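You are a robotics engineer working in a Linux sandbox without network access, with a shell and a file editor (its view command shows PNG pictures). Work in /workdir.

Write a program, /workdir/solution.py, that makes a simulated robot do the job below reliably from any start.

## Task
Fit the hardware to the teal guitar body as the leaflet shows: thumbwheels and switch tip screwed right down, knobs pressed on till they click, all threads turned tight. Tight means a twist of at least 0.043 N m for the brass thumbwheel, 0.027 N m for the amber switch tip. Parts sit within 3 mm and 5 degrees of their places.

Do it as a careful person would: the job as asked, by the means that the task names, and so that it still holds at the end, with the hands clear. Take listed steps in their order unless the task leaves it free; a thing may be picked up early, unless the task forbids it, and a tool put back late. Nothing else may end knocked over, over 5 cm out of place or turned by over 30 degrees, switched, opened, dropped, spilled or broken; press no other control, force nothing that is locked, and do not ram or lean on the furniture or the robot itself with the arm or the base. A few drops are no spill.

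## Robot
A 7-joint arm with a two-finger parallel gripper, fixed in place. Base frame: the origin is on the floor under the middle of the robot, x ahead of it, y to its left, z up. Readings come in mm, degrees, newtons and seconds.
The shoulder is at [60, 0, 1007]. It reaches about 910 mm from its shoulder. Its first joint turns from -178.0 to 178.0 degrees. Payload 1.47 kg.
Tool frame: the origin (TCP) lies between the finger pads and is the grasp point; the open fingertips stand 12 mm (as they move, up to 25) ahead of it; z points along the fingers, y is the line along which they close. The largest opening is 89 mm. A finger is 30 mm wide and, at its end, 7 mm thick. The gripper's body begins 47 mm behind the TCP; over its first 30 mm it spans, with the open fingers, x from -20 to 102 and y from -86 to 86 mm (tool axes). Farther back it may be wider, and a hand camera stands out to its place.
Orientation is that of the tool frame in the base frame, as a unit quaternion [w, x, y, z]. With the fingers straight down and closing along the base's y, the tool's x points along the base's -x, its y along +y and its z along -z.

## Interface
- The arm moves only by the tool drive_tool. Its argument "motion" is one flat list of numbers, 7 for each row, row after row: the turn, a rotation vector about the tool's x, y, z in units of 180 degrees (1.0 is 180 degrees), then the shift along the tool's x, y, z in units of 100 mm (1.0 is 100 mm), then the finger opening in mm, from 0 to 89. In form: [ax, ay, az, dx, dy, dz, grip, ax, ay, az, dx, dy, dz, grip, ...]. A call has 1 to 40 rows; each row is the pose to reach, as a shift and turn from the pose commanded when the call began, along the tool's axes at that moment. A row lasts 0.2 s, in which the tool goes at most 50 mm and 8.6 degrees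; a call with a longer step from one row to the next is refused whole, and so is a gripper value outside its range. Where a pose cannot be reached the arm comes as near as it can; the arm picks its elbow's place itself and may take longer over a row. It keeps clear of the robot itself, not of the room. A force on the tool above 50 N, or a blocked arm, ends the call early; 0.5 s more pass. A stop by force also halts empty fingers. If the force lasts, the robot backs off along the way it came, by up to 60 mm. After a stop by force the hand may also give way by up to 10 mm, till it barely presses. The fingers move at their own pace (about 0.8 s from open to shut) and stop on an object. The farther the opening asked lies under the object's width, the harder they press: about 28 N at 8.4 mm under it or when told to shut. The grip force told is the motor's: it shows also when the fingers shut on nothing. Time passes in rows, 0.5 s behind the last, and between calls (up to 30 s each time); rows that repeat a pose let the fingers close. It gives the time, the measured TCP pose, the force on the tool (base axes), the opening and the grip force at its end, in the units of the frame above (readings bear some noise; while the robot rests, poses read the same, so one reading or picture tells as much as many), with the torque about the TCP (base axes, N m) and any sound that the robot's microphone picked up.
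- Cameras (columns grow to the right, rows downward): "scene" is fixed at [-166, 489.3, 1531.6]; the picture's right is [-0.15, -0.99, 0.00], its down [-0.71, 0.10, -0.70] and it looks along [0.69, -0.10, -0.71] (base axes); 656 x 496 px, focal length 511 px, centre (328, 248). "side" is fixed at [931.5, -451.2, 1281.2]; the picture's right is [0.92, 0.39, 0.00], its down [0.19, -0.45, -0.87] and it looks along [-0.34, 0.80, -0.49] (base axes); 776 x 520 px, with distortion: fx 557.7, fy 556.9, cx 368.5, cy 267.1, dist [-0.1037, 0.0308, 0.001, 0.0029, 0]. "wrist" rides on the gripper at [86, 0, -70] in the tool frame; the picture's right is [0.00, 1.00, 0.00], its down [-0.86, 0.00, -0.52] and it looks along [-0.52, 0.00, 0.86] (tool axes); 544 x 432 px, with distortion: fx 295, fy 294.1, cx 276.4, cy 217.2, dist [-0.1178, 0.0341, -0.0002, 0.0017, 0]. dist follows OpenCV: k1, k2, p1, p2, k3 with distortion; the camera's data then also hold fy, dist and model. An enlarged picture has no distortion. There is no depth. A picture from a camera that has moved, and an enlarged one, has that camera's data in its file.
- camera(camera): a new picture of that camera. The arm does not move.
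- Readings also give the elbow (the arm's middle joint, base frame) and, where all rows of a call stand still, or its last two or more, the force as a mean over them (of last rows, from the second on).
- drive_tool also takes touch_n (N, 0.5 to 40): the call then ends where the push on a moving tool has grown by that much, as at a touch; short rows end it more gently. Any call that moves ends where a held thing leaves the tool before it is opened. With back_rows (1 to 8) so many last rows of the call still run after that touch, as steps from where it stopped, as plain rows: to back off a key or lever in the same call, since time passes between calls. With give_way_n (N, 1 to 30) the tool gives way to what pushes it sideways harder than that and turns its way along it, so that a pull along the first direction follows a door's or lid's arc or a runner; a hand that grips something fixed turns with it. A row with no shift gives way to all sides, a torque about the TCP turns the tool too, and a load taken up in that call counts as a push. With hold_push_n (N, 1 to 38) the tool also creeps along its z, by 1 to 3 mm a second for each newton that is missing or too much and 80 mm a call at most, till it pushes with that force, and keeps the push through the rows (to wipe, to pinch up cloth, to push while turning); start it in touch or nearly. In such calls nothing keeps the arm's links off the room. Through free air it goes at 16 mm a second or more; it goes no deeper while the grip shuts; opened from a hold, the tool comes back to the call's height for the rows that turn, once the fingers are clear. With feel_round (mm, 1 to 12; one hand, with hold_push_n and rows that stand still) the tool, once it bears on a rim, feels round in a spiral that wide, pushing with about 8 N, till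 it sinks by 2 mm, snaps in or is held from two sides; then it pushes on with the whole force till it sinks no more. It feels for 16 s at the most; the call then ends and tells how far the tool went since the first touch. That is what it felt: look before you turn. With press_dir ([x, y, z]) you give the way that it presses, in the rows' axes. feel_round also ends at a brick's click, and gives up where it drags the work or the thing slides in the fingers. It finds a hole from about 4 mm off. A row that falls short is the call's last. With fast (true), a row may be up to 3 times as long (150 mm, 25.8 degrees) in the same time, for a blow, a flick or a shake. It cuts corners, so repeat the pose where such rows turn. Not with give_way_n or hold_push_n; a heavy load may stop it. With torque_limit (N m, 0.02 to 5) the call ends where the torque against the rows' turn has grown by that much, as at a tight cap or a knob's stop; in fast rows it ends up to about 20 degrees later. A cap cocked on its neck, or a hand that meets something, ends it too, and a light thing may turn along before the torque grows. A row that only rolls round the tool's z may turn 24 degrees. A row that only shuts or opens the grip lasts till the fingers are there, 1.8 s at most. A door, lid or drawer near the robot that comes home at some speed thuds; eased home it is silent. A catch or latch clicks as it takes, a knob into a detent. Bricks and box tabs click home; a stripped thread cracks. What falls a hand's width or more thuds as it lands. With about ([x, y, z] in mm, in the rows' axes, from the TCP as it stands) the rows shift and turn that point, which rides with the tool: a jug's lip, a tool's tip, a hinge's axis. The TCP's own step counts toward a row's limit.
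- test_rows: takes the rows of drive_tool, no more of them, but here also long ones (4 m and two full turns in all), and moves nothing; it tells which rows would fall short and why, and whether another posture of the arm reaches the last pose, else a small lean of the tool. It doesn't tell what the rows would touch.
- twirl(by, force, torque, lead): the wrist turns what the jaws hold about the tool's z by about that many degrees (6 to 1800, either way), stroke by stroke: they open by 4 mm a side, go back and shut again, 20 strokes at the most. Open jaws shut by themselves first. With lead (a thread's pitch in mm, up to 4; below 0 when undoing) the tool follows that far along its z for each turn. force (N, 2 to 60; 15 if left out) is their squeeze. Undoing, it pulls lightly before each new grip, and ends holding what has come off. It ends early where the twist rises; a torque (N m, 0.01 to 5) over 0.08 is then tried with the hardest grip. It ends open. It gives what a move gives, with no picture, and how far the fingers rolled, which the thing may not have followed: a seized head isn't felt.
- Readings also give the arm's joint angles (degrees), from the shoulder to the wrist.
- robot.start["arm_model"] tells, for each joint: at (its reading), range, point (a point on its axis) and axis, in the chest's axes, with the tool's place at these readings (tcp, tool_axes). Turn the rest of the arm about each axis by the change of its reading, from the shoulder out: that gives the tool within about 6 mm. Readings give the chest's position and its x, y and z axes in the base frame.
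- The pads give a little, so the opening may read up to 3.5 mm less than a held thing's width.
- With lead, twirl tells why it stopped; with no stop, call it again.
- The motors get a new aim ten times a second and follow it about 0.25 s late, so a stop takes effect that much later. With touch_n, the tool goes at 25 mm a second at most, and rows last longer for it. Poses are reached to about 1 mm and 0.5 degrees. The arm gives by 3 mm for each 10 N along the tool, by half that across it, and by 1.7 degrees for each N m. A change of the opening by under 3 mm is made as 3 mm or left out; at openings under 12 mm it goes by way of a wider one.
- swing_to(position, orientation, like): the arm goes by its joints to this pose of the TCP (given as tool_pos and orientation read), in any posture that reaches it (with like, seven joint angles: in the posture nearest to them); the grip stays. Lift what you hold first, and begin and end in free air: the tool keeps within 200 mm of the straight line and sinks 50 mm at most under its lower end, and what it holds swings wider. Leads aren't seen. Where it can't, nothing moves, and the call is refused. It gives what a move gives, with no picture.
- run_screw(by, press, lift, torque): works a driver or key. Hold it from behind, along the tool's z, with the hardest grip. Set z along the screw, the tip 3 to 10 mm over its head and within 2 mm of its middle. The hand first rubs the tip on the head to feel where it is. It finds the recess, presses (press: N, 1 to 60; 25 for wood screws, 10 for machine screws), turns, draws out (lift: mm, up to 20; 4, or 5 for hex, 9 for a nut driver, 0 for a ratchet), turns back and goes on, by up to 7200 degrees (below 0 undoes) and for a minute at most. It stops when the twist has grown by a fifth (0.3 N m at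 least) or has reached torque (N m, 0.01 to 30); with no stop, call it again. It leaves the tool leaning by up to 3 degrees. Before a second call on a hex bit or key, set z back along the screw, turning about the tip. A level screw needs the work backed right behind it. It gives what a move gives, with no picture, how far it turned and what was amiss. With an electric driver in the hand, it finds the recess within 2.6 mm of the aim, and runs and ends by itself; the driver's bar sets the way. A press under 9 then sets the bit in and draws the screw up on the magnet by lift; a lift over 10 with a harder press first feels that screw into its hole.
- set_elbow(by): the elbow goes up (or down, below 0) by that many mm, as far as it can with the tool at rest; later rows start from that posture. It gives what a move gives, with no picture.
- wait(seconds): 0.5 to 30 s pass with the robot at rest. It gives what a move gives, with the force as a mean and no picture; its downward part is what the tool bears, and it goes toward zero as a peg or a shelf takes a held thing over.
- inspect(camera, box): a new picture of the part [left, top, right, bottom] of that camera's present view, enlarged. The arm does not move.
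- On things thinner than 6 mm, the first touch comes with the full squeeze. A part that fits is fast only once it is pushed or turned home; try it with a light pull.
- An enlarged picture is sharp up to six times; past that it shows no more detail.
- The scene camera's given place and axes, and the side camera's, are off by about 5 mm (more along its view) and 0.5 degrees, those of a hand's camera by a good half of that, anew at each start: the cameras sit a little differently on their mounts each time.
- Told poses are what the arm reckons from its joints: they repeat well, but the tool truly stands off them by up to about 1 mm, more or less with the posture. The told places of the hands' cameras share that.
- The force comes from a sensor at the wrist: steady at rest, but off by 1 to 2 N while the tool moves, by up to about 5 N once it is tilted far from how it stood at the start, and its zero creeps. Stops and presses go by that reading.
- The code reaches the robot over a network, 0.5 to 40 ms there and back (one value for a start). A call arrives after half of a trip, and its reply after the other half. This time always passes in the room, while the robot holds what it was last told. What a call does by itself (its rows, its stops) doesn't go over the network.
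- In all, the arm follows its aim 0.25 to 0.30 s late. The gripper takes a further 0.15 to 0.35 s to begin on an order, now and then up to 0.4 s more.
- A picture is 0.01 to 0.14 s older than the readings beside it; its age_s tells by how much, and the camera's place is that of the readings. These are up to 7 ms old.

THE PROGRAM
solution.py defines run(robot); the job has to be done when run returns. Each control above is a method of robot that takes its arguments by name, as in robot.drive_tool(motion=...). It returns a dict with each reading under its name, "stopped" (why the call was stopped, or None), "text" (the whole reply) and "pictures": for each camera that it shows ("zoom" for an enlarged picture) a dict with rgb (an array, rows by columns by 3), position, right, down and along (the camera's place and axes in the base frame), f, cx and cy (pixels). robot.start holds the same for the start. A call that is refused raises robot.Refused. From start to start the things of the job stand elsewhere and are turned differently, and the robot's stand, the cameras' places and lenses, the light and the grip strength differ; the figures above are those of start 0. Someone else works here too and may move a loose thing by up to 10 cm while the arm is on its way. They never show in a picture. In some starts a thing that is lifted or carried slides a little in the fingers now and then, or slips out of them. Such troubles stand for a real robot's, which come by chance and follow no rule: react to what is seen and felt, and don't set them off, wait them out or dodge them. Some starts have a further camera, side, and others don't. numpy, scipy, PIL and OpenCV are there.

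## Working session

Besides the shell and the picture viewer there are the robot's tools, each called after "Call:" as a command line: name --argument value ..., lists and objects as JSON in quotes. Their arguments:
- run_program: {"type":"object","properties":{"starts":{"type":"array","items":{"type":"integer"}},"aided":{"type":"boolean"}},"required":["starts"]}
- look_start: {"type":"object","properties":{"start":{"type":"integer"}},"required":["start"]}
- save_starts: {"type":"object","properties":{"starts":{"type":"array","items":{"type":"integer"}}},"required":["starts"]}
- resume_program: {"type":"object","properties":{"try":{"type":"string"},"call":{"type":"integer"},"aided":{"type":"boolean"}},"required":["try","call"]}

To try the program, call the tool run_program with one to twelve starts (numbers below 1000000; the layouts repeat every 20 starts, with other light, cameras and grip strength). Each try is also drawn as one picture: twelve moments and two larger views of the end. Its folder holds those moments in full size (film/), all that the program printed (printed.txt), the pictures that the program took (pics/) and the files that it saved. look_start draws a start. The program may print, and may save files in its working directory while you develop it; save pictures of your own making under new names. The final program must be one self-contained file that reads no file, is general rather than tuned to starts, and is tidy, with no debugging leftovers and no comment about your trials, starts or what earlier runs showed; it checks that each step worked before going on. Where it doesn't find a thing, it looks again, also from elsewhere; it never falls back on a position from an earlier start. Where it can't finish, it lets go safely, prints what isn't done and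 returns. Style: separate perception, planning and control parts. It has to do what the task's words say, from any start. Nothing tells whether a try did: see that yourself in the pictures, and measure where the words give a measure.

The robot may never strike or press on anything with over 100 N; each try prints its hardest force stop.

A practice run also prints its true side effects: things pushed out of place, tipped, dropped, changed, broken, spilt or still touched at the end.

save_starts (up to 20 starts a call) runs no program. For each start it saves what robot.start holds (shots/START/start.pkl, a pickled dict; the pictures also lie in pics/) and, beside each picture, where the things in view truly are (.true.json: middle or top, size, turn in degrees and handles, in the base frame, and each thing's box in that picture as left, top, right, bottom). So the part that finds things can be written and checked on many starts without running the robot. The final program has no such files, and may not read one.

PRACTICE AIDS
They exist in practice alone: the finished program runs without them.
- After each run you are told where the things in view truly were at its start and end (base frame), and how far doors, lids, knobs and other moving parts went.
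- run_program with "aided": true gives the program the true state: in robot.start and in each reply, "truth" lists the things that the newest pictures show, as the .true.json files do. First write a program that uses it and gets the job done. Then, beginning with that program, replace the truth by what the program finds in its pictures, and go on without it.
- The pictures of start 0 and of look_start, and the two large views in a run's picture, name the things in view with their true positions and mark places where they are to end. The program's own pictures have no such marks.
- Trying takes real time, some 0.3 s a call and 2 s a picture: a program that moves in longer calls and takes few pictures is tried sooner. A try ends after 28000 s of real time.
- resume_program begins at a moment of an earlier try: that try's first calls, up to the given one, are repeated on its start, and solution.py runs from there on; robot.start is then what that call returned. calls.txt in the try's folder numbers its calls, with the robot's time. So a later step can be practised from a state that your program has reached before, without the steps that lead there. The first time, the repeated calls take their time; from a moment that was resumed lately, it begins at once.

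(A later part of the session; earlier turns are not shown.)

```bash
cd /workdir && ls -la . src dev && cat src/a_geometry.py
```

```text
.:
total 80
drwxr-xr-x 10 agent agent  4096 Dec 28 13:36 .
drwxr-xr-x 22 root  root   4096 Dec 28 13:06 ..
drwxr-xr-x  2 agent agent  4096 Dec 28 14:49 __pycache__
drwxr-xr-x  2 agent agent  4096 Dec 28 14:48 dev
drwxr-xr-x  2 agent agent  4096 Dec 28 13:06 pics
drwxr-xr-x 27 agent agent  4096 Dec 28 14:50 runs
drwxr-xr-x 22 agent agent  4096 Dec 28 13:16 shots
-rw-r--r--  1 agent agent 39979 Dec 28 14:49 solution.py
drwxr-xr-x  2 agent agent  4096 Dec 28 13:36 src
drwxr-xr-x  3 agent agent  4096 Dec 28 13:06 start0
drwxr-xr-x  2 agent agent  4096 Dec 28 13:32 view

dev:
total 128
drwxr-xr-x  2 agent agent 4096 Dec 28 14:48 .
drwxr-xr-x 10 agent agent 4096 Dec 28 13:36 ..
-rw-r--r--  1 agent agent  366 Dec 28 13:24 a.py
-rw-r--r--  1 agent agent 3990 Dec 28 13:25 base.py
-rw-r--r--  1 agent agent  278 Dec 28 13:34 cal4.pkl
-rw-r--r--  1 agent agent 2554 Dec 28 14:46 e0.py
-rw-r--r--  1 agent agent 1145 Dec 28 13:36 e1.py
-rw-r--r--  1 agent agent  832 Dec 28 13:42 e2.py
-rw-r--r--  1 agent agent 3091 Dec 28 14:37 e3.py
-rw-r--r--  1 agent agent 1717 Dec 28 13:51 e4.py
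-rw-r--r--  1 agent agent  551 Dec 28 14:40 e5.py
-rw-r--r--  1 agent agent  818 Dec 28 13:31 g1.pkl
-rw-r--r--  1 agent agent 2295 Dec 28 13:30 g1.py
-rw-r--r--  1 agent agent 3006 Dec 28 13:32 g2.py
-rw-r--r--  1 agent agent 5545 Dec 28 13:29 geo.py
-rw-r--r--  1 agent agent 2443 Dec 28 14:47 harness.py
-rw-r--r--  1 agent agent  676 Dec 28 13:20 k.py
-rw-r--r--  1 agent agent 1121 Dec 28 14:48 lib.py
-rwxr-xr-x  1 agent agent  213 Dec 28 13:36 mk.sh
-rw-r--r--  1 agent agent  594 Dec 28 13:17 mont.py
-rw-r--r--  1 agent agent 1910 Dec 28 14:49 s1.py
-rw-r--r--  1 agent agent 1143 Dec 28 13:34 t1.py
-rw-r--r--  1 agent agent 1107 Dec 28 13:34 t2.py
-rw-r--r--  1 agent agent 1321 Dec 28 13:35 t3.py
-rw-r--r--  1 agent agent  600 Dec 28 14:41 t4.py
-rw-r--r--  1 agent agent 2417 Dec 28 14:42 t5.py
-rw-r--r--  1 agent agent 2180 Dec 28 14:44 t6.py
-rw-r--r--  1 agent agent  839 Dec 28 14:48 t7.py
-rw-r--r--  1 agent agent  722 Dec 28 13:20 tile.py
-rw-r--r--  1 agent agent  999 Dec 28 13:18 tr.py
-rw-r--r--  1 agent agent 1408 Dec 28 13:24 vis0.py

src:
total 52
drwxr-xr-x  2 agent agent  4096 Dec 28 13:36 .
drwxr-xr-x 10 agent agent  4096 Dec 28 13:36 ..
-rw-r--r--  1 agent agent 12141 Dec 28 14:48 a_geometry.py
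-rw-r--r--  1 agent agent 14221 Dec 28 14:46 b_perception.py
-rw-r--r--  1 agent agent  4223 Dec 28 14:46 c_planning.py
-rw-r--r--  1 agent agent  5041 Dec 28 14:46 d_control.py
"""Fits the hardware to the guitar body in the order of the leaflet.

Lengths are in mm, angles in degrees, and poses are 4 x 4 matrices in the base
frame. The file has five parts: geometry, perception, planning, control, the job.
"""
import itertools
from dataclasses import dataclass, field
from functools import cached_property, lru_cache

import cv2
import numpy as np
from scipy.ndimage import gaussian_filter1d
from scipy.spatial import ConvexHull
from scipy.spatial.transform import Rotation


# =============================================================================
# Geometry: poses, and the shapes of the guitar, its hardware and the hand
# =============================================================================

def shift(x=0.0, y=0.0, z=0.0):
    pose = np.eye(4)
    pose[:3, 3] = x, y, z
    return pose


def turn(x=0.0, y=0.0, z=0.0):
    """The pose that turns by this rotation vector."""
    pose = np.eye(4)
    pose[:3, :3] = Rotation.from_rotvec([x, y, z], degrees=True).as_matrix()
    return pose


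def step_pose(step):
    """The pose for six numbers: a shift, then a rotation vector."""
    return shift(*step[:3]) @ turn(*step[3:])


def pose_step(pose):
    return np.r_[pose[:3, 3], Rotation.from_matrix(pose[:3, :3]).as_rotvec(degrees=True)]


def inverse(pose):
    back = np.eye(4)
    back[:3, :3] = pose[:3, :3].T
    back[:3, 3] = -pose[:3, :3].T @ pose[:3, 3]
    return back


def raised(pose, height):
    return shift(z=height) @ pose


def apply(pose, points):
    return np.asarray(points, float) @ pose[:3, :3].T + pose[:3, 3]


def unit(vectors):
    return vectors / (np.linalg.norm(vectors, axis=-1, keepdims=True) + 1e-12)


def wrap(angle, period=360.0):
    return (angle + period / 2) % period - period / 2


def heading(vector):
    return float(np.degrees(np.arctan2(vector[1], vector[0])))


def tilt(pose):
    """The angle between the pose's z axis and straight up."""
    return float(np.degrees(np.arccos(np.clip(pose[2, 2], -1, 1))))


def box_corners(*ranges):
    return np.array(list(itertools.product(*ranges)), float)


def circle_points(radius, z, centre=(0, 0), count=48):
    angle = np.linspace(0, 2 * np.pi, count, endpoint=False)
    return np.c_[centre[0] + radius * np.cos(angle), centre[1] + radius * np.sin(angle),
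                 np.full(count, float(z))]


def rectangle_points(half_x, half_y, z, centre=(0, 0)):
    signs = np.array([(-1, -1), (1, -1), (1, 1), (-1, 1)])
    return np.c_[signs * (half_x, half_y) + centre, np.full(4, float(z))]


def turned_points(profile, centre=(0, 0)):
    """Points of the solid that a profile of (radius, z) pairs sweeps about z."""
    return np.vstack([circle_points(radius, z, centre, 40) for radius, z in profile])


def resample(corners, spacing, least=12):
    """Evenly spaced points of a closed polygon, with its direction at each."""
    sides = np.roll(corners, -1, axis=0) - corners
    lengths = np.linalg.norm(sides, axis=1)
    ends = np.cumsum(lengths)
    count = max(least, int(ends[-1] / spacing))
    along = (np.arange(count) + 0.5) * ends[-1] / count
    side = np.searchsorted(ends, along)
    directions = unit(sides[side])
    return corners[side] + directions * (along - ends[side] + lengths[side])[:, None], directions


class Solid:
    """The convex hull of some points."""

    def __init__(self, points):
        hull = ConvexHull(points)
        self.points = hull.points[hull.vertices]
        self.planes = np.unique(np.round(hull.equations, 5), axis=0)
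        self.centre = (self.points.min(0) + self.points.max(0)) / 2
        self.radius = np.linalg.norm(self.points - self.centre, axis=1).max()

    def silhouette(self, eye, spacing):
        along = unit(self.centre - eye)
        across = unit(np.cross(along, np.eye(3)[np.argmin(abs(along))]))
        rays = self.points - eye
        flat = np.c_[rays @ across, rays @ np.cross(along, across)] / (rays @ along)[:, None]
        order = cv2.convexHull((flat * 1000).astype(np.float32), returnPoints=False)
        return resample(self.points[order.ravel()], spacing)

    def hides(self, points, eye, margin):
        """Which points the solid, grown by the margin, hides from the eye."""
        rays = eye - points
        miss = np.linalg.norm(np.cross(self.centre - points, unit(rays)), axis=1)
        hidden = miss < self.radius + 2 * abs(margin)
        if hidden.any():
            height = points[hidden] @ self.planes[:, :3].T + self.planes[:, 3] - margin
            slope = rays[hidden] @ self.planes[:, :3].T
            cross = -height / np.where(abs(slope) < 1e-9, 1e-9, slope)
            enter = np.where(slope <= -1e-9, cross, 0).max(1).clip(0)
            hidden[hidden] = enter < np.where(slope > -1e-9, cross, 1).min(1).clip(None, 1)
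        return hidden


class Shape:
    """A rigid thing as it shows in pictures: creases, and solids with silhouettes."""

    def __init__(self, creases=(), rounded=(), solids=(), spacing=1.5):
        samples = [resample(np.asarray(crease, float), spacing) for crease in creases]
        self.points = np.vstack([s[0] for s in samples] + [np.zeros((0, 3))])
        self.directions = np.vstack([s[1] for s in samples] + [np.zeros((0, 3))])
        self.rounded = [Solid(points) for points in rounded]
        self.solids = self.rounded + [Solid(points) for points in solids]
        self.spacing = spacing

    def hides(self, points, eye, margin):
        hidden = np.zeros(len(points), bool)
        for solid in self.solids:
            hidden |= solid.hides(points, eye, margin)
        return hidden

    def bounds(self, margin=0.0):
        """The corners of the box round the shape."""
        points = np.vstack([self.points] + [solid.points for solid in self.solids])
        return box_corners(*zip(points.min(0) - margin, points.max(0) + margin))

    def contour(self, eye):
        """The edge points seen from the eye, and the edges' directions there."""
        outlines = [solid.silhouette(eye, self.spacing) for solid in self.rounded]
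        points = np.vstack([self.points] + [o[0] for o in outlines])
        directions = np.vstack([self.directions] + [o[1] for o in outlines])
        seen = ~self.hides(points, eye, -0.15)
        return points[seen], directions[seen]


def box_creases(half_x, half_y, height):
    """Top and bottom rims, and the four upright edges."""
    foot, top = rectangle_points(half_x, half_y, 0), rectangle_points(half_x, half_y, height)
    uprights = [np.array([a, b]) for a, b in zip(foot, top)] if height > 9 else []
    return [foot, top] + uprights


def bar_shape(half_x, half_y, height, holes, hole_radius, studs=()):
    creases = box_creases(half_x, half_y, height)
    creases += [circle_points(hole_radius, height, (0, y)) for y in holes]
    block = box_corners((-half_x, half_x), (-half_y, half_y), (0, height))
    return Shape(creases, rounded=studs, solids=[block])


def pickup_shape():
    ball = 2 * unit(box_corners(*[np.linspace(-1, 1, 6)] * 3))
    cover = (box_corners((-17, 17), (-33, 33), (2, 24))[:, None] + ball).reshape(-1, 3)
    poles = [circle_points(2.4, 26.3, (x, y)) for x in (-9, 9) for y in range(-25, 26, 10)]
    return Shape(poles, rounded=[cover])


def ring_shape():
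    walls = [box_corners((s * 19.75, s * 23.5), (-46, 46), (0, 7.4)) for s in (-1, 1)]
    walls += [box_corners((-23.5, 23.5), (s * 35.75, s * 46), (0, 7.4)) for s in (-1, 1)]
    return Shape(box_creases(23.4, 45.9, 7.4) + box_creases(19.75, 35.75, 7.4), solids=walls)


def dome(radius, base, height):
    return [(radius * np.cos(a), base + height * np.sin(a)) for a in np.linspace(0, 1.5, 8)]


# The guitar's frame lies on its top, in the middle of the bridge pickup's cavity,
# with x toward the neck.
USUAL_TABLE = 740.0
BODY_HEIGHT = 42.0
BOARD_HEIGHT = 8.0
CAVITIES = ((0, 0), (85, 0))
BRIDGE_POSTS = ((-52, 37), (-52, -37))
TAIL_STUDS = ((-102, 41), (-102, -41))
POT_SHAFTS = ((-80, -105), (-130, -105))
SWITCH_POST = (-30, -105)
FLANK = [(-200, 0), (-199, 30), (-195, 62), (-188, 89), (-174, 115), (-151, 140), (-120, 158),
         (-90, 162), (-60, 159), (-30, 150), (2, 136), (34, 115), (47, 111), (61, 111),
         (76, 113), (138, 134), (155, 136)]
HORNS = [(184, 133), (214, 122), (227, 105), (221, 94), (188, 80), (166, 58), (166, 46),
         (184, 29), (184, -29), (164, -52), (170, -78), (186, -94), (190, -104), (186, -119),
         (170, -133)]
OUTLINE = np.array([(x, y, 0) for x, y in FLANK + HORNS] + [(x, -y, 0) for x, y in FLANK[:0:-1]],
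                   float)


def guitar_shape():
    creases, rounded, solids = [], [], []
    for centre in CAVITIES:
        creases.append(rectangle_points(19.85, 35.85, -1.2, centre))
        rims = [rectangle_points(19.85 + out, 35.85 + out, z, centre)
                for out, z in ((0, -16), (0, -1.2), (1.2, 0), (9, 0))]
        solids += [np.vstack([rim[[k - 1, k]] for rim in rims]) for k in range(4)]
    for centre in BRIDGE_POSTS:
        creases.append(circle_points(5, 4, centre))
        rounded.append(turned_points([(2, 4), (2, 23), (0.6, 24)], centre))
    for centre in TAIL_STUDS:
        creases += [circle_points(r, z, centre) for r, z in ((7, 3), (3.45, 19.4), (2, 21))]
        solids.append(turned_points([(3.45, 3), (3.45, 19.4), (2, 21)], centre))
    for centre in POT_SHAFTS:
        creases += [circle_points(r, z, centre) for r, z in ((4.5, 2.8), (3, 15.9), (2, 17))]
        solids.append(turned_points([(3, 3), (3, 15.9), (2, 17)], centre))
    creases += [circle_points(r, z, SWITCH_POST) for r, z in ((4.5, 2.8), (3, 8), (1, 18))]
    rounded.append(turned_points([(2, 8), (2, 16.7), (1, 18)], SWITCH_POST))
    solids.append(turned_points([(3, 3), (3, 8)], SWITCH_POST))
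    return Shape(creases, rounded, solids)


GUITAR = guitar_shape()
GUITAR_TOP = Shape([OUTLINE] + [rectangle_points(20.4, 36.4, 0, c) for c in CAVITIES], spacing=5.0)
BOARD = Shape([rectangle_points(80, 120, BOARD_HEIGHT)], spacing=5.0)
PICKUP = pickup_shape()
RING = ring_shape()
BRIDGE = bar_shape(6.9, 43.9, 10.7, (-37, 37), 2.8,
                   [box_corners((-2, 2), (y - 3.8, y + 3.8), (10.7, 14.2))
                    for y in 10.4 * (np.arange(6) - 2.5)])
TAILPIECE = bar_shape(8.9, 50.9, 12.9, (-41, 41), 4.3)
PLATE = bar_shape(16, 70, 3, (-50, 0, 50), 5.25)
WHEEL = Shape([circle_points(10, 5), circle_points(2.2, 5)],
              [turned_points([(10, 0), (10, 5)])], spacing=1.0)
KNOB = Shape([], [turned_points([(9.8, 0), (9.8, 14)] + dome(9.6, 15, 3.9))], spacing=1.0)
TIP = Shape([], [turned_points([(6, 0)] + dome(6, 13.2, 6.1))], spacing=0.7)


def fingertip_reach(opening):
    """How far the fingertips stand ahead of the TCP; they swing on 55 mm links."""
    return float(np.sqrt(55 ** 2 - (opening / 2 - 9) ** 2) - 30)


def hand_blocks(opening):
    """The hand as boxes in the tool frame: pads, finger backs, links, body, camera."""
    tip, half = fingertip_reach(opening), opening / 2
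    blocks = [((-38, 38), (-52, 52), (-175, -47)), ((60, 104), (-22, 22), (-100, -55))]
    for s in (-1, 1):
        blocks += [((-15, 15), (s * half, s * (half + 7)), (tip - 42, tip)),
                   ((-8, 8), (s * half, s * (half + 13)), (tip - 42, tip - 7)),
                   ((-15, 15), (s * half, s * (half + 42)), (-90, tip - 40))]
    return blocks


@lru_cache(maxsize=None)
def hand_shape(opening):
    """The parts of the hand that can hide things from its camera."""
    return Shape(solids=[box_corners(*block) for block in hand_blocks(opening)[2:]])


def fingertips_shape(opening):
    """The ends of the fingers' plates and pads; they serve to calibrate the hand's camera."""
    def slab(half_x, ys, end):
        arc = [(half_x - 3 + 3 * np.cos(a), end - 3 + 3 * np.sin(a))
               for a in np.radians([0, 30, 60, 90])]
        return [(s * x, y, z) for x, z in arc + [(half_x, end - 17)] for y in ys for s in (-1, 1)]

    tip, half = fingertip_reach(opening), opening / 2
    finger = np.array(slab(15.2, (half + 2.1, half + 7.05), tip)
                      + slab(14.35, (half, half + 2.1), tip - 1.1))
    return Shape(rounded=[finger, finger * (1, -1, 1)], spacing=0.5)
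```

```bash
cd /workdir && cat src/b_perception.py
```

```text
# =============================================================================
# Perception
# =============================================================================

def edge_field(image, faint):
    """For each pixel, the doubled direction of its colour edge; near zero where there is none."""
    smooth = cv2.GaussianBlur(image, (0, 0), 0.8)
    across, down = (cv2.Sobel(smooth, cv2.CV_32F, *order, scale=1 / 8) for order in ((1, 0), (0, 1)))
    xx, yy, xy = (across * across).sum(2), (down * down).sum(2), (across * down).sum(2)
    return np.dstack([xx - yy, 2 * xy]) / (xx + yy + (2.5 * faint) ** 2)[:, :, None]


def doubled(normals):
    return np.c_[normals[:, 0] ** 2 - normals[:, 1] ** 2, 2 * normals[:, 0] * normals[:, 1]]


class View:
    """An enlarged (so undistorted) picture and the camera that took it."""

    def __init__(self, picture, mount_error=None, blockers=()):
        self.image = np.asarray(picture['rgb'], np.float32)
        self.size = np.array(self.image.shape[1::-1])
        self.focal = float(picture['f'])
        self.centre = np.array([picture['cx'], picture['cy']]) - 0.5
        axes = np.array([picture['right'], picture['down'], picture['along']], float).T
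        self.told = shift(*picture['position'])
        self.told[:3, :3] = Rotation.from_matrix(axes).as_matrix()
        self.pose = self.told if mount_error is None else self.told @ mount_error
        self.blockers = list(blockers)
        grain = cv2.Laplacian(self.image[:, :, 1], cv2.CV_32F)
        self.faint = 1.5 + 0.3 * float(np.median(abs(grain)))

    @property
    def eye(self):
        return self.pose[:3, 3]

    def pixels(self, local):
        """Pixels of points that are given in the camera's frame."""
        return self.focal * local[..., :2] / np.maximum(local[..., 2:], 1.0) + self.centre

    def project(self, points):
        return self.pixels(apply(inverse(self.pose), points))

    def holds(self, pixels):
        return ((pixels > 4) & (pixels < self.size - 5)).all(-1)

    def cast(self, pixels, level):
        """Where the rays through the pixels meet a level plane."""
        rays = np.c_[(pixels - self.centre) / self.focal, np.ones(len(pixels))] @ self.pose[:3, :3].T
        return self.eye + rays * ((level - self.eye[2]) / np.minimum(rays[:, 2], -0.3))[:, None]

    def shows(self, points):
        """Which points lie in the picture, and behind none of its blockers."""
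        pixels = self.project(points)
        seen = self.holds(pixels)
        for shape, pose in self.blockers:
            back = inverse(pose)
            seen[seen] = ~shape.hides(apply(back, points[seen]), apply(back, self.eye), 0.7)
        return seen

    def sample(self, pixels):
        pixels = pixels.astype(np.float32)
        return cv2.remap(self.image, pixels[..., 0], pixels[..., 1], cv2.INTER_LINEAR,
                         borderMode=cv2.BORDER_REPLICATE)

    @cached_property
    def edge_field(self):
        return edge_field(self.image, self.faint)

    def edge_offsets(self, pixels, normals, reach):
        """How far along each normal the likeliest edge lies, and whether there is one."""
        steps = np.arange(-np.ceil(reach) - 3, np.ceil(reach) + 3.1, 0.5)
        line = pixels[:, None] + steps[:, None] * normals[:, None]
        sideways = (normals[:, ::-1] * (-1, 1))[:, None]
        strips = [self.sample(line + k * sideways) for k in (-1.5, -0.5, 0.5, 1.5)]
        profile = gaussian_filter1d(np.mean(strips, axis=0), 2.0, axis=1, order=1)
        slope = 2 * np.linalg.norm(profile, axis=2)
        askew = gaussian_filter1d(strips[3] - strips[0], 2.0, axis=1)
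        aligned = np.linalg.norm(askew, axis=2) / 3 < 0.6 * slope
        peak = np.zeros_like(aligned)
        peak[:, 1:-1] = (slope[:, 1:-1] > slope[:, :-2]) & (slope[:, 1:-1] >= slope[:, 2:])
        peak &= aligned & (abs(steps) <= reach) & (slope > self.faint)
        merit = peak * np.sqrt(slope) * np.exp(-(steps / reach) ** 2)
        rows, best = np.arange(len(pixels)), merit.argmax(1).clip(1, len(steps) - 2)
        before, top, after = (slope[rows, best + k] for k in (-1, 0, 1))
        fine = 0.25 * (before - after) / np.minimum(before - 2 * top + after, -1e-6)
        return steps[best] + fine.clip(-0.25, 0.25), merit.max(1) > 0


@dataclass
class Edges:
    """The edge points of a shape in one view, matched with the picture's edges."""
    view: View
    points: np.ndarray      # in the shape's frame
    normals: np.ndarray     # in the picture
    targets: np.ndarray     # pixels where the edges were found
    found: np.ndarray
    scale: float            # pixels for a mm

    def misfit(self, pose):
        pixels = self.view.project(apply(pose, self.points))
        return ((self.targets - pixels) * self.normals).sum(1)

    def slopes(self, pose):
        """How the edges move with a step of the shape, and with one of the camera."""
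        to_camera = inverse(self.view.pose) @ pose
        local = apply(to_camera, self.points)
        depth = local[:, 2:]
        pull = self.view.focal / depth * np.c_[
            self.normals, -(self.normals * local[:, :2] / depth).sum(1)]
        own = pull @ to_camera[:3, :3]
        return np.c_[own, np.radians(np.cross(self.points, own)),
                     -pull, -np.radians(np.cross(local, pull))]


def visible_contour(shape, pose, view):
    """The shape's edge points that the view shows, their pixels and their normals there."""
    points, directions = shape.contour(apply(inverse(pose), view.eye))
    seen = view.shows(apply(pose, points))
    points, directions = points[seen], directions[seen]
    pixels = view.project(apply(pose, points))
    along = unit(view.project(apply(pose, points + 0.1 * directions)) - pixels)
    return points, pixels, along[:, ::-1] * (-1, 1)


def match_edges(shape, pose, view, reach):
    points, pixels, normals = visible_contour(shape, pose, view)
    if len(points) < 6:
        return None
    scale = view.focal / np.median(apply(inverse(view.pose) @ pose, points)[:, 2])
    offsets, found = view.edge_offsets(pixels, normals, max(1.5, reach * scale))
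    return Edges(view, points, normals, pixels + offsets[:, None] * normals, found, scale)


def match_shifted(shape, pose, view, reach):
    """Matches the whole contour at once, at the shift in the picture that suits it best."""
    points, pixels, normals = visible_contour(shape, pose, view)
    if len(points) < 6:
        return None
    scale = view.focal / np.median(apply(inverse(view.pose) @ pose, points)[:, 2])
    stride = max(1.0, reach * scale / 12)
    steps = np.arange(-12, 13) * stride
    shifts = np.array([s for s in itertools.product(steps, steps) if np.hypot(*s) <= reach * scale])
    places = (pixels + shifts[:, None]).astype(np.float32)
    edges = cv2.remap(cv2.GaussianBlur(view.edge_field, (0, 0), stride),
                      places[..., 0], places[..., 1], cv2.INTER_LINEAR)
    merit = (edges * doubled(normals)).sum((1, 2))
    merit *= 1 - 0.15 * (shifts ** 2).sum(1) / (reach * scale) ** 2
    return Edges(view, points, normals, pixels + shifts[merit.argmax()],
                 np.ones(len(points), bool), scale)


@dataclass
class Fit:
    pose: np.ndarray
    score: float    # the share of the visible edge points that lie on an edge
    count: int      # how many edge points were visible


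def fit_shape(shape, guess, views, doubt, search=0.0, reaches=(1.5, 1.0, 0.6, 0.4), mount_doubt=None):
    """Moves the shape from the guess till its edges lie on those of the pictures.

    doubt tells how far off the guess may be, for a shift along and a turn about
    each of the shape's axes. With mount_doubt the views' common mount error is
    fitted too, and the views' poses are updated.
    """
    pose, camera = guess, views[0].pose
    count = 6 if mount_doubt is None else 12
    stiffness = np.r_[doubt, mount_doubt or ()] ** -2.0
    rounds = [(match_shifted, search)] * bool(search) + [(match_edges, reach) for reach in reaches]
    for matcher, reach in rounds:
        matches = [m for m in (matcher(shape, pose, view, reach) for view in views) if m]
        if not matches:
            return Fit(guess, 0.0, 0)
        for _ in range(4):
            strayed = np.r_[pose_step(inverse(guess) @ pose),
                            pose_step(inverse(camera) @ views[0].pose)][:count]
            normal, pull = np.diag(stiffness), -stiffness * strayed
            for match in matches:
                misfit, slopes = match.misfit(pose), match.slopes(pose)[:, :count]
                spread = max(0.4, reach * match.scale / 3)
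                noise = 1.0 + 0.3 * match.scale
                weights = match.found / (1 + (misfit / spread) ** 2) / noise ** 2
                normal += slopes.T @ (slopes * weights[:, None])
                pull += slopes.T @ (misfit * weights)
            step = np.linalg.solve(normal, pull)
            pose = pose @ step_pose(step[:6])
            if mount_doubt:
                for view in views:
                    view.pose = view.pose @ step_pose(step[6:])
    hits = np.concatenate([m.found & (abs(m.misfit(pose)) < 0.5 + 0.2 * m.scale) for m in matches])
    return Fit(pose, float(hits.mean()), len(hits))


def level_grid(low, high, level, cell):
    """The points of a grid on a level plane, in rows along x."""
    xs, ys = (np.arange(low[k], high[k], cell) for k in (0, 1))
    return np.dstack([*np.meshgrid(xs, ys), np.full((len(ys), len(xs)), float(level))])


def peaks(merit, count, gap):
    """The indices of the highest points of a map, at least gap cells apart."""
    merit, found = merit.astype(np.float32), []
    while len(found) < count and merit.max() > 0:
        row, column = np.unravel_index(merit.argmax(), merit.shape)
        found.append((row, column))
        cv2.circle(merit, (int(column), int(row)), int(gap), 0, -1)
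    return found


def teal_bodies(views, level):
    """Rough poses at which the pictures show a teal patch like the guitar's top."""
    cell, half = 5, 55
    grid = level_grid((-400, -900), (1100, 900), level, cell)
    teal = np.zeros(grid.shape[:2], np.float32)
    for view in views:
        pixels = view.project(grid)
        red, green, blue = np.moveaxis(view.sample(pixels), -1, 0)
        hue = (np.minimum(green, 1.35 * blue) - red) / (green + red + 20)
        teal = np.maximum(teal, view.holds(pixels) * np.clip((hue - 0.02) / 0.08, 0, 1))
    yaws, merits = range(0, 360, 6), []
    for yaw in yaws:
        body = np.zeros((2 * half + 1,) * 2, np.float32)
        cv2.fillPoly(body, [np.int32(apply(turn(z=yaw), OUTLINE)[:, :2] / cell + half + 0.5)], 1)
        border = cv2.dilate(body, np.ones((13, 13))) - body
        merits.append(cv2.filter2D(teal, -1, (body - border / 2) / body.sum()))
    merits = np.array(merits)
    return [shift(*grid[at]) @ turn(z=yaws[merits[:, at[0], at[1]].argmax()])
            for at in peaks(merits.max(0) - 0.1, 3, 200 / cell)]


class EdgeMap:
    """A view laid onto a level plane, with a map of its edges for each of twelve directions."""
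    BORDER = 130

    def __init__(self, view, level, cell):
        corners = view.cast(box_corners((0, view.size[0]), (0, view.size[1])), level)
        self.view, self.cell = view, cell
        fine = level_grid(corners.min(0), corners.max(0), level, cell / 2)
        pixels = view.project(fine)
        edges = edge_field(view.sample(pixels), view.faint) * view.holds(pixels)[..., None]
        self.grid = fine[::2, ::2]
        self.maps = []
        for angle in np.radians(np.arange(12) * 30):
            along = np.clip((edges @ np.float32([np.cos(angle), np.sin(angle)]) - 0.35) / 0.5, 0, 1)
            spread = cv2.GaussianBlur(cv2.dilate(along, np.ones((3, 3))), (0, 0), 0.8)
            self.maps.append(np.pad(spread[::2, ::2], self.BORDER))

    def merit(self, shape, pose, rows, columns, eye):
        """How well the shape's contour lies on edges, with its origin over each of these cells."""
        points, directions = shape.contour(apply(inverse(pose), eye))
        every = max(1, len(points) // 90)
        ends = [apply(pose, p[::every]) for p in (points, points + 0.1 * directions)]
        level = self.grid[0, 0, 2]
        start, end = (eye + (p - eye) * (level - eye[2]) / (p[:, 2:] - eye[2]) for p in ends)
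        along = end - start
        bins = np.round(np.degrees(np.arctan2(along[:, 0], -along[:, 1])) / 15).astype(int) % 12
        cells = np.round(start[:, :2] / self.cell).astype(int) + self.BORDER
        total = np.zeros((rows.stop - rows.start, columns.stop - columns.start), np.float32)
        for (x, y), k in zip(cells, bins):
            total += self.maps[k][rows.start + y:rows.stop + y, columns.start + x:columns.stop + x]
        return total / len(cells)

    def scan(self, shape, poses, count, gap, tiles=1):
        """The places where the shape, in one of these poses over the origin, matches best.

        With several tiles, each sees the shape from the camera's own direction.
        """
        merits = np.zeros((len(poses), *self.grid.shape[:2]), np.float32)
        cuts = [np.linspace(0, size, tiles + 1).astype(int) for size in self.grid.shape[:2]]
        for row, column in itertools.product(range(tiles), repeat=2):
            rows, columns = slice(*cuts[0][row:row + 2]), slice(*cuts[1][column:column + 2])
            middle = self.grid[rows, columns].mean((0, 1)) if tiles > 1 else self.view.eye
            eye = self.view.eye - middle * (1, 1, 0)
            for merit, pose in zip(merits, poses):
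                merit[rows, columns] = self.merit(shape, pose, rows, columns, eye)
        return [shift(*self.grid[at][:2]) @ poses[merits[:, at[0], at[1]].argmax()]
                for at in peaks(merits.max(0) - 0.3, count, gap / self.cell)]


def find_guitar(view, level):
    """The best fit of the guitar's outline and cavities to an overview."""
    poses = [shift(z=level) @ turn(z=yaw) for yaw in range(0, 360, 2)]
    fits = [fit_shape(GUITAR_TOP, pose, [view], (8, 8, 15, 0.1, 0.1, 3), reaches=(8, 5, 3, 2))
            for pose in EdgeMap(view, level, 4.0).scan(GUITAR_TOP, poses, 3, 20)]
    return max(fits, key=lambda fit: fit.score, default=None)
```

```bash
cd /workdir && cat src/c_planning.py src/d_control.py && cat dev/mk.sh dev/harness.py dev/s1.py dev/lib.py dev/tr.py dev/tile.py
```

```text
# =============================================================================
# Planning
# =============================================================================

def tool_pose(position, yaw, pitch=0.0):
    """Fingers down, the camera's side toward yaw, and the fingers leaning that way by pitch."""
    return shift(*position) @ turn(z=yaw) @ turn(x=180) @ turn(y=pitch)


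def camera_side(pose):
    return heading(pose[:3, 1]) + 90


def between(start, end, share):
    """The pose on the straight way from start to end."""
    pose = start @ turn(*share * pose_step(inverse(start) @ end)[3:])
    pose[:3, 3] = start[:3, 3] + share * (end - start)[:3, 3]
    return pose


class Kinematics:
    """The arm's joints, from the model that the robot tells."""

    def __init__(self, start):
        model = start['arm_model']
        chest = shift(*start['chest position'])
        chest[:3, :3] = np.array(start['chest axes']).T
        self.zero = np.array(model['at'])
        self.low, self.high = np.array(model['range']).T
        self.points = apply(chest, model['point'])
        self.axes = unit(np.array(model['axis']) @ chest[:3, :3].T)
        self.tool = chest @ shift(*model['tcp'])
        self.tool[:3, :3] = Rotation.from_matrix(
            chest[:3, :3] @ np.array(model['tool_axes']).T).as_matrix()
        self.shoulder = self.points[0]

    def forward(self, joints):
        """The tool's pose, and a point and the direction of each joint's axis."""
        turns = Rotation.from_rotvec(self.axes * (joints - self.zero)[:, None], degrees=True)
        pose, points, axes = np.eye(4), [], []
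        for point, axis, matrix in zip(self.points, self.axes, turns.as_matrix()):
            points.append(apply(pose, point))
            axes.append(pose[:3, :3] @ axis)
            link = shift(*(point - matrix @ point))
            link[:3, :3] = matrix
            pose = pose @ link
        return pose @ self.tool, np.array(points), np.array(axes)

    def bearing(self, position):
        return heading(np.asarray(position) - self.shoulder)

    def roll(self, pose):
        """About the last joint's angle: zero where the camera is on the hand's outer side."""
        return wrap(self.bearing(pose[:3, 3]) - camera_side(pose))

    def arc(self, start, end):
        """Rows that lead round the robot, and never roll the wrist toward its stop."""
        polar, leans = [], []
        for pose in (start, end):
            x, y, z = pose[:3, 3]
            radius = np.hypot(x - self.shoulder[0], y - self.shoulder[1])
            polar.append(np.array([radius, self.bearing(pose[:3, 3]), z, self.roll(pose)]))
            leans.append(inverse(tool_pose(pose[:3, 3], camera_side(pose))) @ pose)
        change = polar[1] - polar[0]
        length = np.linalg.norm(change[:3] * (1, np.radians(max(polar[0][0], polar[1][0])), 1))
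        angle = abs(change[1] - change[3]) + np.linalg.norm(pose_step(inverse(leans[0]) @ leans[1]))
        count, poses = int(max(length / 40, angle / 8)) + 1, []
        for share in np.arange(1, count + 1) / count:
            radius, bearing, z, roll = polar[0] + share * change
            position = apply(shift(*self.shoulder[:2], z) @ turn(z=bearing), (radius, 0, 0))
            poses.append(tool_pose(position, bearing - roll) @ between(*leans, share))
        return poses

    def solve(self, target):
        """Joint angles, elbow up and well inside their ranges, or None."""
        joints = np.array([self.bearing(target[:3, 3]), 20, 0, 80, 0, 70, self.roll(target)])
        low, high = self.low + 8, self.high - 8
        low[3] = 32
        for _ in range(40):
            pose, points, axes = self.forward(joints)
            error = np.r_[(target - pose)[:3, 3] / 300,
                          Rotation.from_matrix(target[:3, :3] @ pose[:3, :3].T).as_rotvec()]
            if np.linalg.norm(error) < 1e-3:
                return joints
            slopes = np.vstack([np.cross(axes, pose[:3, 3] - points).T / 300, axes.T])
            step = np.degrees(slopes.T @ np.linalg.solve(slopes @ slopes.T + 1e-3 * np.eye(6), error))
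            joints = np.clip(joints + step * min(1, 20 / abs(step).max()), low, high)
        return None


# =============================================================================
# Control
# =============================================================================

def reading_pose(reply):
    w, x, y, z = reply['orientation']
    pose = shift(*reply['tool_pos'])
    pose[:3, :3] = Rotation.from_quat([x, y, z, w]).as_matrix()
    return pose


def straight_rows(start, end, stride=40.0):
    step = pose_step(inverse(start) @ end)
    count = int(max(np.linalg.norm(step[:3]) / stride, np.linalg.norm(step[3:]) / 8)) + 1
    return [between(start, end, (k + 1) / count) for k in range(count)]


class Arm:
    """Moves the tool by poses in the base frame and keeps the latest readings."""

    def __init__(self, robot):
        self.robot = robot
        self.kinematics = Kinematics(robot.start)
        self.read(robot.start)
        self.aim = self.pose
        self.grip = min(89.0, self.opening)

    def read(self, reply):
        self.reply = reply
        self.pose = reading_pose(reply)
        self.joints = np.array(reply['joint angles'])
        self.force = np.array(reply['force'])
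        self.torque = np.array(reply['ft_torque'])
        self.opening = reply['gripper_width']
        self.squeeze = reply['finger_force']
        return reply

    def follow(self, poses, **options):
        """Sends the poses as rows. Returns whether the tool went the whole way."""
        for first in range(0, len(poses), 40):
            steps = [pose_step(inverse(self.aim) @ pose) for pose in poses[first:first + 40]]
            motion = [float(n) for s in steps for n in (*s[3:] / 180, *s[:3] / 100, self.grip)]
            reply = self.read(self.robot.drive_tool(motion=motion, **options))
            self.aim = self.aim @ step_pose(steps[-1])
            miss = pose_step(inverse(self.aim) @ self.pose)
            if reply['stopped'] or np.linalg.norm(miss[:3]) > 4 or np.linalg.norm(miss[3:]) > 2:
                self.aim = self.pose
                return False
        return True

    def move(self, target, stride=40.0, rest=0, **options):
        """Goes straight to the target, by at most stride in a row."""
        return self.follow(straight_rows(self.aim, target, stride) + [target] * rest, **options)

    def travel(self, target, height):
        """Goes up to the height if it is lower, round the robot, and down to the target."""
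        start, end = (raised(pose, max(0, height - pose[2, 3])) for pose in (self.aim, target))
        return self.follow(straight_rows(self.aim, start) + self.kinematics.arc(start, end)
                           + straight_rows(end, target, 25) + [target])

        self.grip = float(np.clip(opening, 0, 89))
        self.follow([self.aim] * 3)

    def wait(self, seconds=0.5):
        self.read(self.robot.wait(seconds=seconds))

    def swing(self, target, joints):
        x, y, z, w = Rotation.from_matrix(target[:3, :3]).as_quat().tolist()
        self.read(self.robot.swing_to(position=target[:3, 3].tolist(), orientation=[w, x, y, z],
                                      like=joints.tolist()))
        self.aim = self.pose

    def settle(self, target, tolerance=0.35, tries=6):
        """Corrects the aim till the measured pose is level with the target, sideways."""
        for _ in range(tries):
            miss = (target - self.pose)[:3, 3]
            if np.hypot(*miss[:2]) < tolerance and abs(miss[2]) < 1.0:
                break
            self.move(between(self.aim, target @ inverse(self.pose) @ self.aim, 0.7), rest=1)


class Camera:
    """The hand's camera, with the error of its mount once that is known."""

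    def __init__(self, arm):
        self.arm = arm
        picture = arm.robot.start['pictures']['wrist']
        self.wide = View(picture)
        self.told_mount = inverse(arm.pose) @ self.wide.told
        self.error = np.eye(4)

    @property
    def mount(self):
        return self.told_mount @ self.error

    def look(self, points=None, blockers=()):
        """A picture that is enlarged as far as it still holds the points."""
        size = self.wide.size
        low, high = np.zeros(2), size
        if points is not None:
            pixels = self.wide.pixels(apply(inverse(self.arm.pose @ self.mount), points))
            pixels = pixels.clip(0, size)
            half = size / 2 * np.clip((np.ptp(pixels, axis=0) / size).max(), 1 / 6, 1)
            middle = np.clip((pixels.min(0) + pixels.max(0)) / 2, half, size - half)
            low, high = middle - half, middle + half
        reply = self.arm.robot.inspect(camera='wrist', box=[int(n) for n in (*low, *high)])
        hand = hand_shape(round(self.arm.opening)), self.arm.pose
        return View(reply['pictures']['zoom'], self.error, [hand, *blockers])

    def aimed(self, point, distance, yaw, pitch):
        """The tool's pose at which the point lies in the middle of the picture."""
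        pose = tool_pose((0, 0, 0), yaw, pitch)
        return shift(*(point - apply(pose @ self.mount, (0, 0, distance)))) @ pose
#!/bin/bash
# usage: mk.sh dev files...   builds a development solution.py
cd /workdir; cat src/[a-z]_*.py dev/harness.py $(for f in "$@"; do echo dev/$f.py; done) > solution.py; python3 -m py_compile solution.py


# ---------------- development harness (not part of the final program)
import pickle, time, sys, os
np.set_printoptions(suppress=True,precision=2,linewidth=170)
SKIP=('mean force',"joints allow a turn about the tool's z of",'time','tool_pos','orientation','force','ft_torque','gripper_width','finger_force','joint angles','elbow','chest position','chest axes')
LOG=open('log.txt','w',buffering=1)
_print=print
def print(*a): _print(*a,file=LOG)
class Spy:
    def __init__(s,robot): s.r=robot; s.start=robot.start; s.Refused=robot.Refused; s.n=0; s.truth=robot.start.get('truth')
    def __getattr__(s,name):
        def call(**kw):
            s.n+=1
            r=getattr(s.r,name)(**kw)
            if r.get('truth'): s.truth=r['truth']
            if 'tool_pos' in r:
                k={a:(b if a!='motion' else f'{len(b)//7}r g{b[-1]:.1f}') for a,b in kw.items() if a not in('position','orientation','like')}
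                extra=[l.split('; the commanded')[0] for l in r['text'].split('\n') if l.split(':')[0] not in SKIP]
                print(f"   [{s.n}] {name[:5]} {' '.join(f'{a}={b}' if a!='motion' else b for a,b in k.items())} t{r['time']} p{r['tool_pos']} F{r['force']} T{r['ft_torque']} w{r['gripper_width']}/{r['finger_force']} q{np.round(r['joint angles']).astype(int).tolist()}".replace(', ',','),extra or '')
            return r
        return call
def overlay(view,items):
    im=view.image[:,:,::-1].astype(np.uint8).copy()
    for shape,pose in items:
        m=match_edges(shape,pose,view,0.5)
        if m is None: continue
        ok=m.found&(abs(m.misfit(pose))<0.5+0.2*m.scale)
        for u,o in zip(view.project(apply(pose,m.points)),ok):
            cv2.circle(im,(int(u[0]*16),int(u[1]*16)),12,(255,0,255) if o else (255,255,0),-1,cv2.LINE_AA,4)
    return im
SHOWN=[0]
def show(tag,views,items):
    SHOWN[0]+=1
    cv2.imwrite(f'o{SHOWN[0]:03d}_{tag}.jpg',np.hstack([cv2.copyMakeBorder(overlay(v,items),0,520-v.size[1],0,0,0)[:max(u.size[1] for u in views)] for v in views]),[1,92])
def peek(robot,tag,point,half=45,cam='scene'):
    v=View(robot.start['pictures'][cam]); u=v.project(np.array(point,float)); h=half*v.focal/np.linalg.norm(v.pose[:3,3]-point)
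    try: r=robot.inspect(camera=cam,box=[int(x) for x in (*(u-[1.3*h,h]),*(u+[1.3*h,h]))])
    except Exception as e: print('peek',e); return
    SHOWN[0]+=1; cv2.imwrite(f'o{SHOWN[0]:03d}_{tag}.jpg',r['pictures']['zoom']['rgb'][:,:,::-1],[1,92])

def keep(v): return dict(rgb=v.image.astype(np.uint8),f=v.focal,cx=v.centre[0]+.5,cy=v.centre[1]+.5,right=v.told[:3,0],down=v.told[:3,1],along=v.told[:3,2],position=v.told[:3,3],hand=v.blockers[0][1])
def run(robot):
    truth=robot.start.get('truth'); r=Spy(robot); a=Arm(r); cam=Camera(a); kin=a.kinematics; out={}
    level=USUAL_TABLE+BODY_HEIGHT
    g=teal_bodies([View(p) for n,p in robot.start['pictures'].items() if n=='scene'],level)[0]
    T=cam.aimed(g[:3,3],380,kin.bearing(g[:3,3]),28); a.swing(T,kin.solve(T)); a.wait()
    v=cam.look(); out['over']=keep(v); f=find_guitar(v,level); G=f.pose; print('over',pose_step(G),f.score)
    yaw=heading(G[:3,1]); pts=apply(G,box_corners((-140,110),(-115,50),(0,20))); views=[]
    a.travel(tool_pose(apply(G,(-60,10,90)),yaw,10),0)
    fv=[cam.look(apply(a.pose,box_corners((-18,18),(s*41,s*58),(-15,18)))) for s in (-1,1)]; out['fing']=[keep(v) for v in fv]; out['open']=a.opening
    for v in fv: v.blockers=[]
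    f=fit_shape(fingertips_shape(a.opening),a.pose,fv,[1e-3]*6,search=8,mount_doubt=(3,3,3,.25,.25,.25))
    cam.error=inverse(fv[0].told)@fv[0].pose; print('fing',pose_step(cam.error),f.score)
    views=[cam.look(pts),cam.look(apply(G,box_corners((-115,25),(-50,50),(0,20))))]; out['cal']=[keep(v) for v in views]
    f=fit_shape(GUITAR,G,views,[5,5,8,.03,.03,2],search=10); G=f.pose; print('guitar',pose_step(G),f.score)
    out['survey']=[]
    for x,y in ((345,-55),(345,55),(-315,55),(-315,-55)):
        c=apply(G,(x,y,-BODY_HEIGHT))
        for p in (24,31,40,50):
            T=cam.aimed(c,280,yaw if abs(wrap(yaw-kin.bearing(c)))<70 and p<35 else kin.bearing(c),p)
            if kin.solve(T) is not None: break
        a.travel(T,0); out['survey'].append(keep(cam.look(apply(a.pose@cam.mount,box_corners((-180,180),(-150,110),(280,))))))
    out.update(G=G,error=cam.error,truth=truth)
    pickle.dump(out,open('survey.pkl','wb'))
import glob, pickle, sys, json, time, os
sys.path.insert(0,'/workdir/dev')
for f in sorted(glob.glob('/workdir/src/[a-z]_*.py')): exec(compile(open(f).read(),f,'exec'))
from tile import tile
np.set_printoptions(suppress=True,precision=2,linewidth=160)
def load(run,name): return pickle.load(open(glob.glob(f'/workdir/runs/{run}*/{name}.pkl')[0],'rb'))
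def overlay(view,items,zoom=1):
    im=view.image[:,:,::-1].astype(np.uint8).copy()
    if zoom!=1: im=cv2.resize(im,None,fx=zoom,fy=zoom,interpolation=cv2.INTER_CUBIC)
    for shape,pose in items:
        m=match_edges(shape,pose,view,0.5)
        if m is None: continue
        ok=m.found&(abs(m.misfit(pose))<0.5+0.2*m.scale)
        for u,o in zip((view.project(apply(pose,m.points))+.5)*zoom-.5,ok):
            cv2.circle(im,(int(u[0]*16),int(u[1]*16)),12,(255,0,255) if o else (255,255,0),-1,cv2.LINE_AA,4)
    return im
def view(d,err=None,hand=True):
    v=View(d,err)
    if hand: v.blockers=[(hand_shape(d.get('opening',89)),d['hand'])]
    return v
def survey(s): return pickle.load(open(sorted(glob.glob(f'/workdir/runs/*_start{s}/survey.pkl'))[-1],'rb'))
import json, numpy as np, glob
def truth(s):
    out={}
    for cam in ('scene','side','wrist'):
        t=json.load(open(f'/workdir/shots/{s}/pics/000_{cam}.true.json'))['things']
        for x in t:
            out[(x['name'],tuple(x['centre']))]=x
    return list(out.values())
if __name__=='__main__':
    rows={}
    for s in range(20):
        T=truth(s)
        b=[x for x in T if 'guitar' in x['name']][0]
        a=np.radians(b['yaw']); R=np.array([[np.cos(a),np.sin(a)],[-np.sin(a),np.cos(a)]])
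        print(s,'body',b['centre'],b['yaw'],b['size'],b['foot_top_z'],len(T))
        for x in T:
            if x is b: continue
            l=R@(np.array(x['centre'][:2])-b['centre'][:2])
            r=np.hypot(x['centre'][0]-60,x['centre'][1])
            rows.setdefault(x['name'],[]).append(f"{s}:({l[0]:.0f},{l[1]:.0f},{x['centre'][2]-b['foot_top_z'][0]:.0f}) y{(x['yaw']-b['yaw']+180)%360-180:.0f} t{x['tilt']} r{r:.0f}")
    for k,v in rows.items(): print(k); print('  '+' | '.join(v))
import sys, cv2, numpy as np
def tile(files,out,cols=3,scale=1.0):
    ims=[cv2.imread(f) if isinstance(f,str) else f for f in files]
    h=max(i.shape[0] for i in ims); w=max(i.shape[1] for i in ims)
    rows=(len(ims)+cols-1)//cols
    M=np.zeros((rows*h,cols*w,3),np.uint8)
    for k,i in enumerate(ims):
        M[k//cols*h:k//cols*h+i.shape[0],k%cols*w:k%cols*w+i.shape[1]]=i
        if isinstance(files[k],str): cv2.putText(M,files[k].split('/')[-1][:-4],(k%cols*w+4,k//cols*h+16),0,0.5,(0,255,255),1)
    if scale!=1: M=cv2.resize(M,None,fx=scale,fy=scale,interpolation=cv2.INTER_AREA)
    cv2.imwrite(out,M)
if __name__=='__main__':
    tile(sys.argv[3:],'/workdir/view/t.png',int(sys.argv[1]),float(sys.argv[2]))
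```

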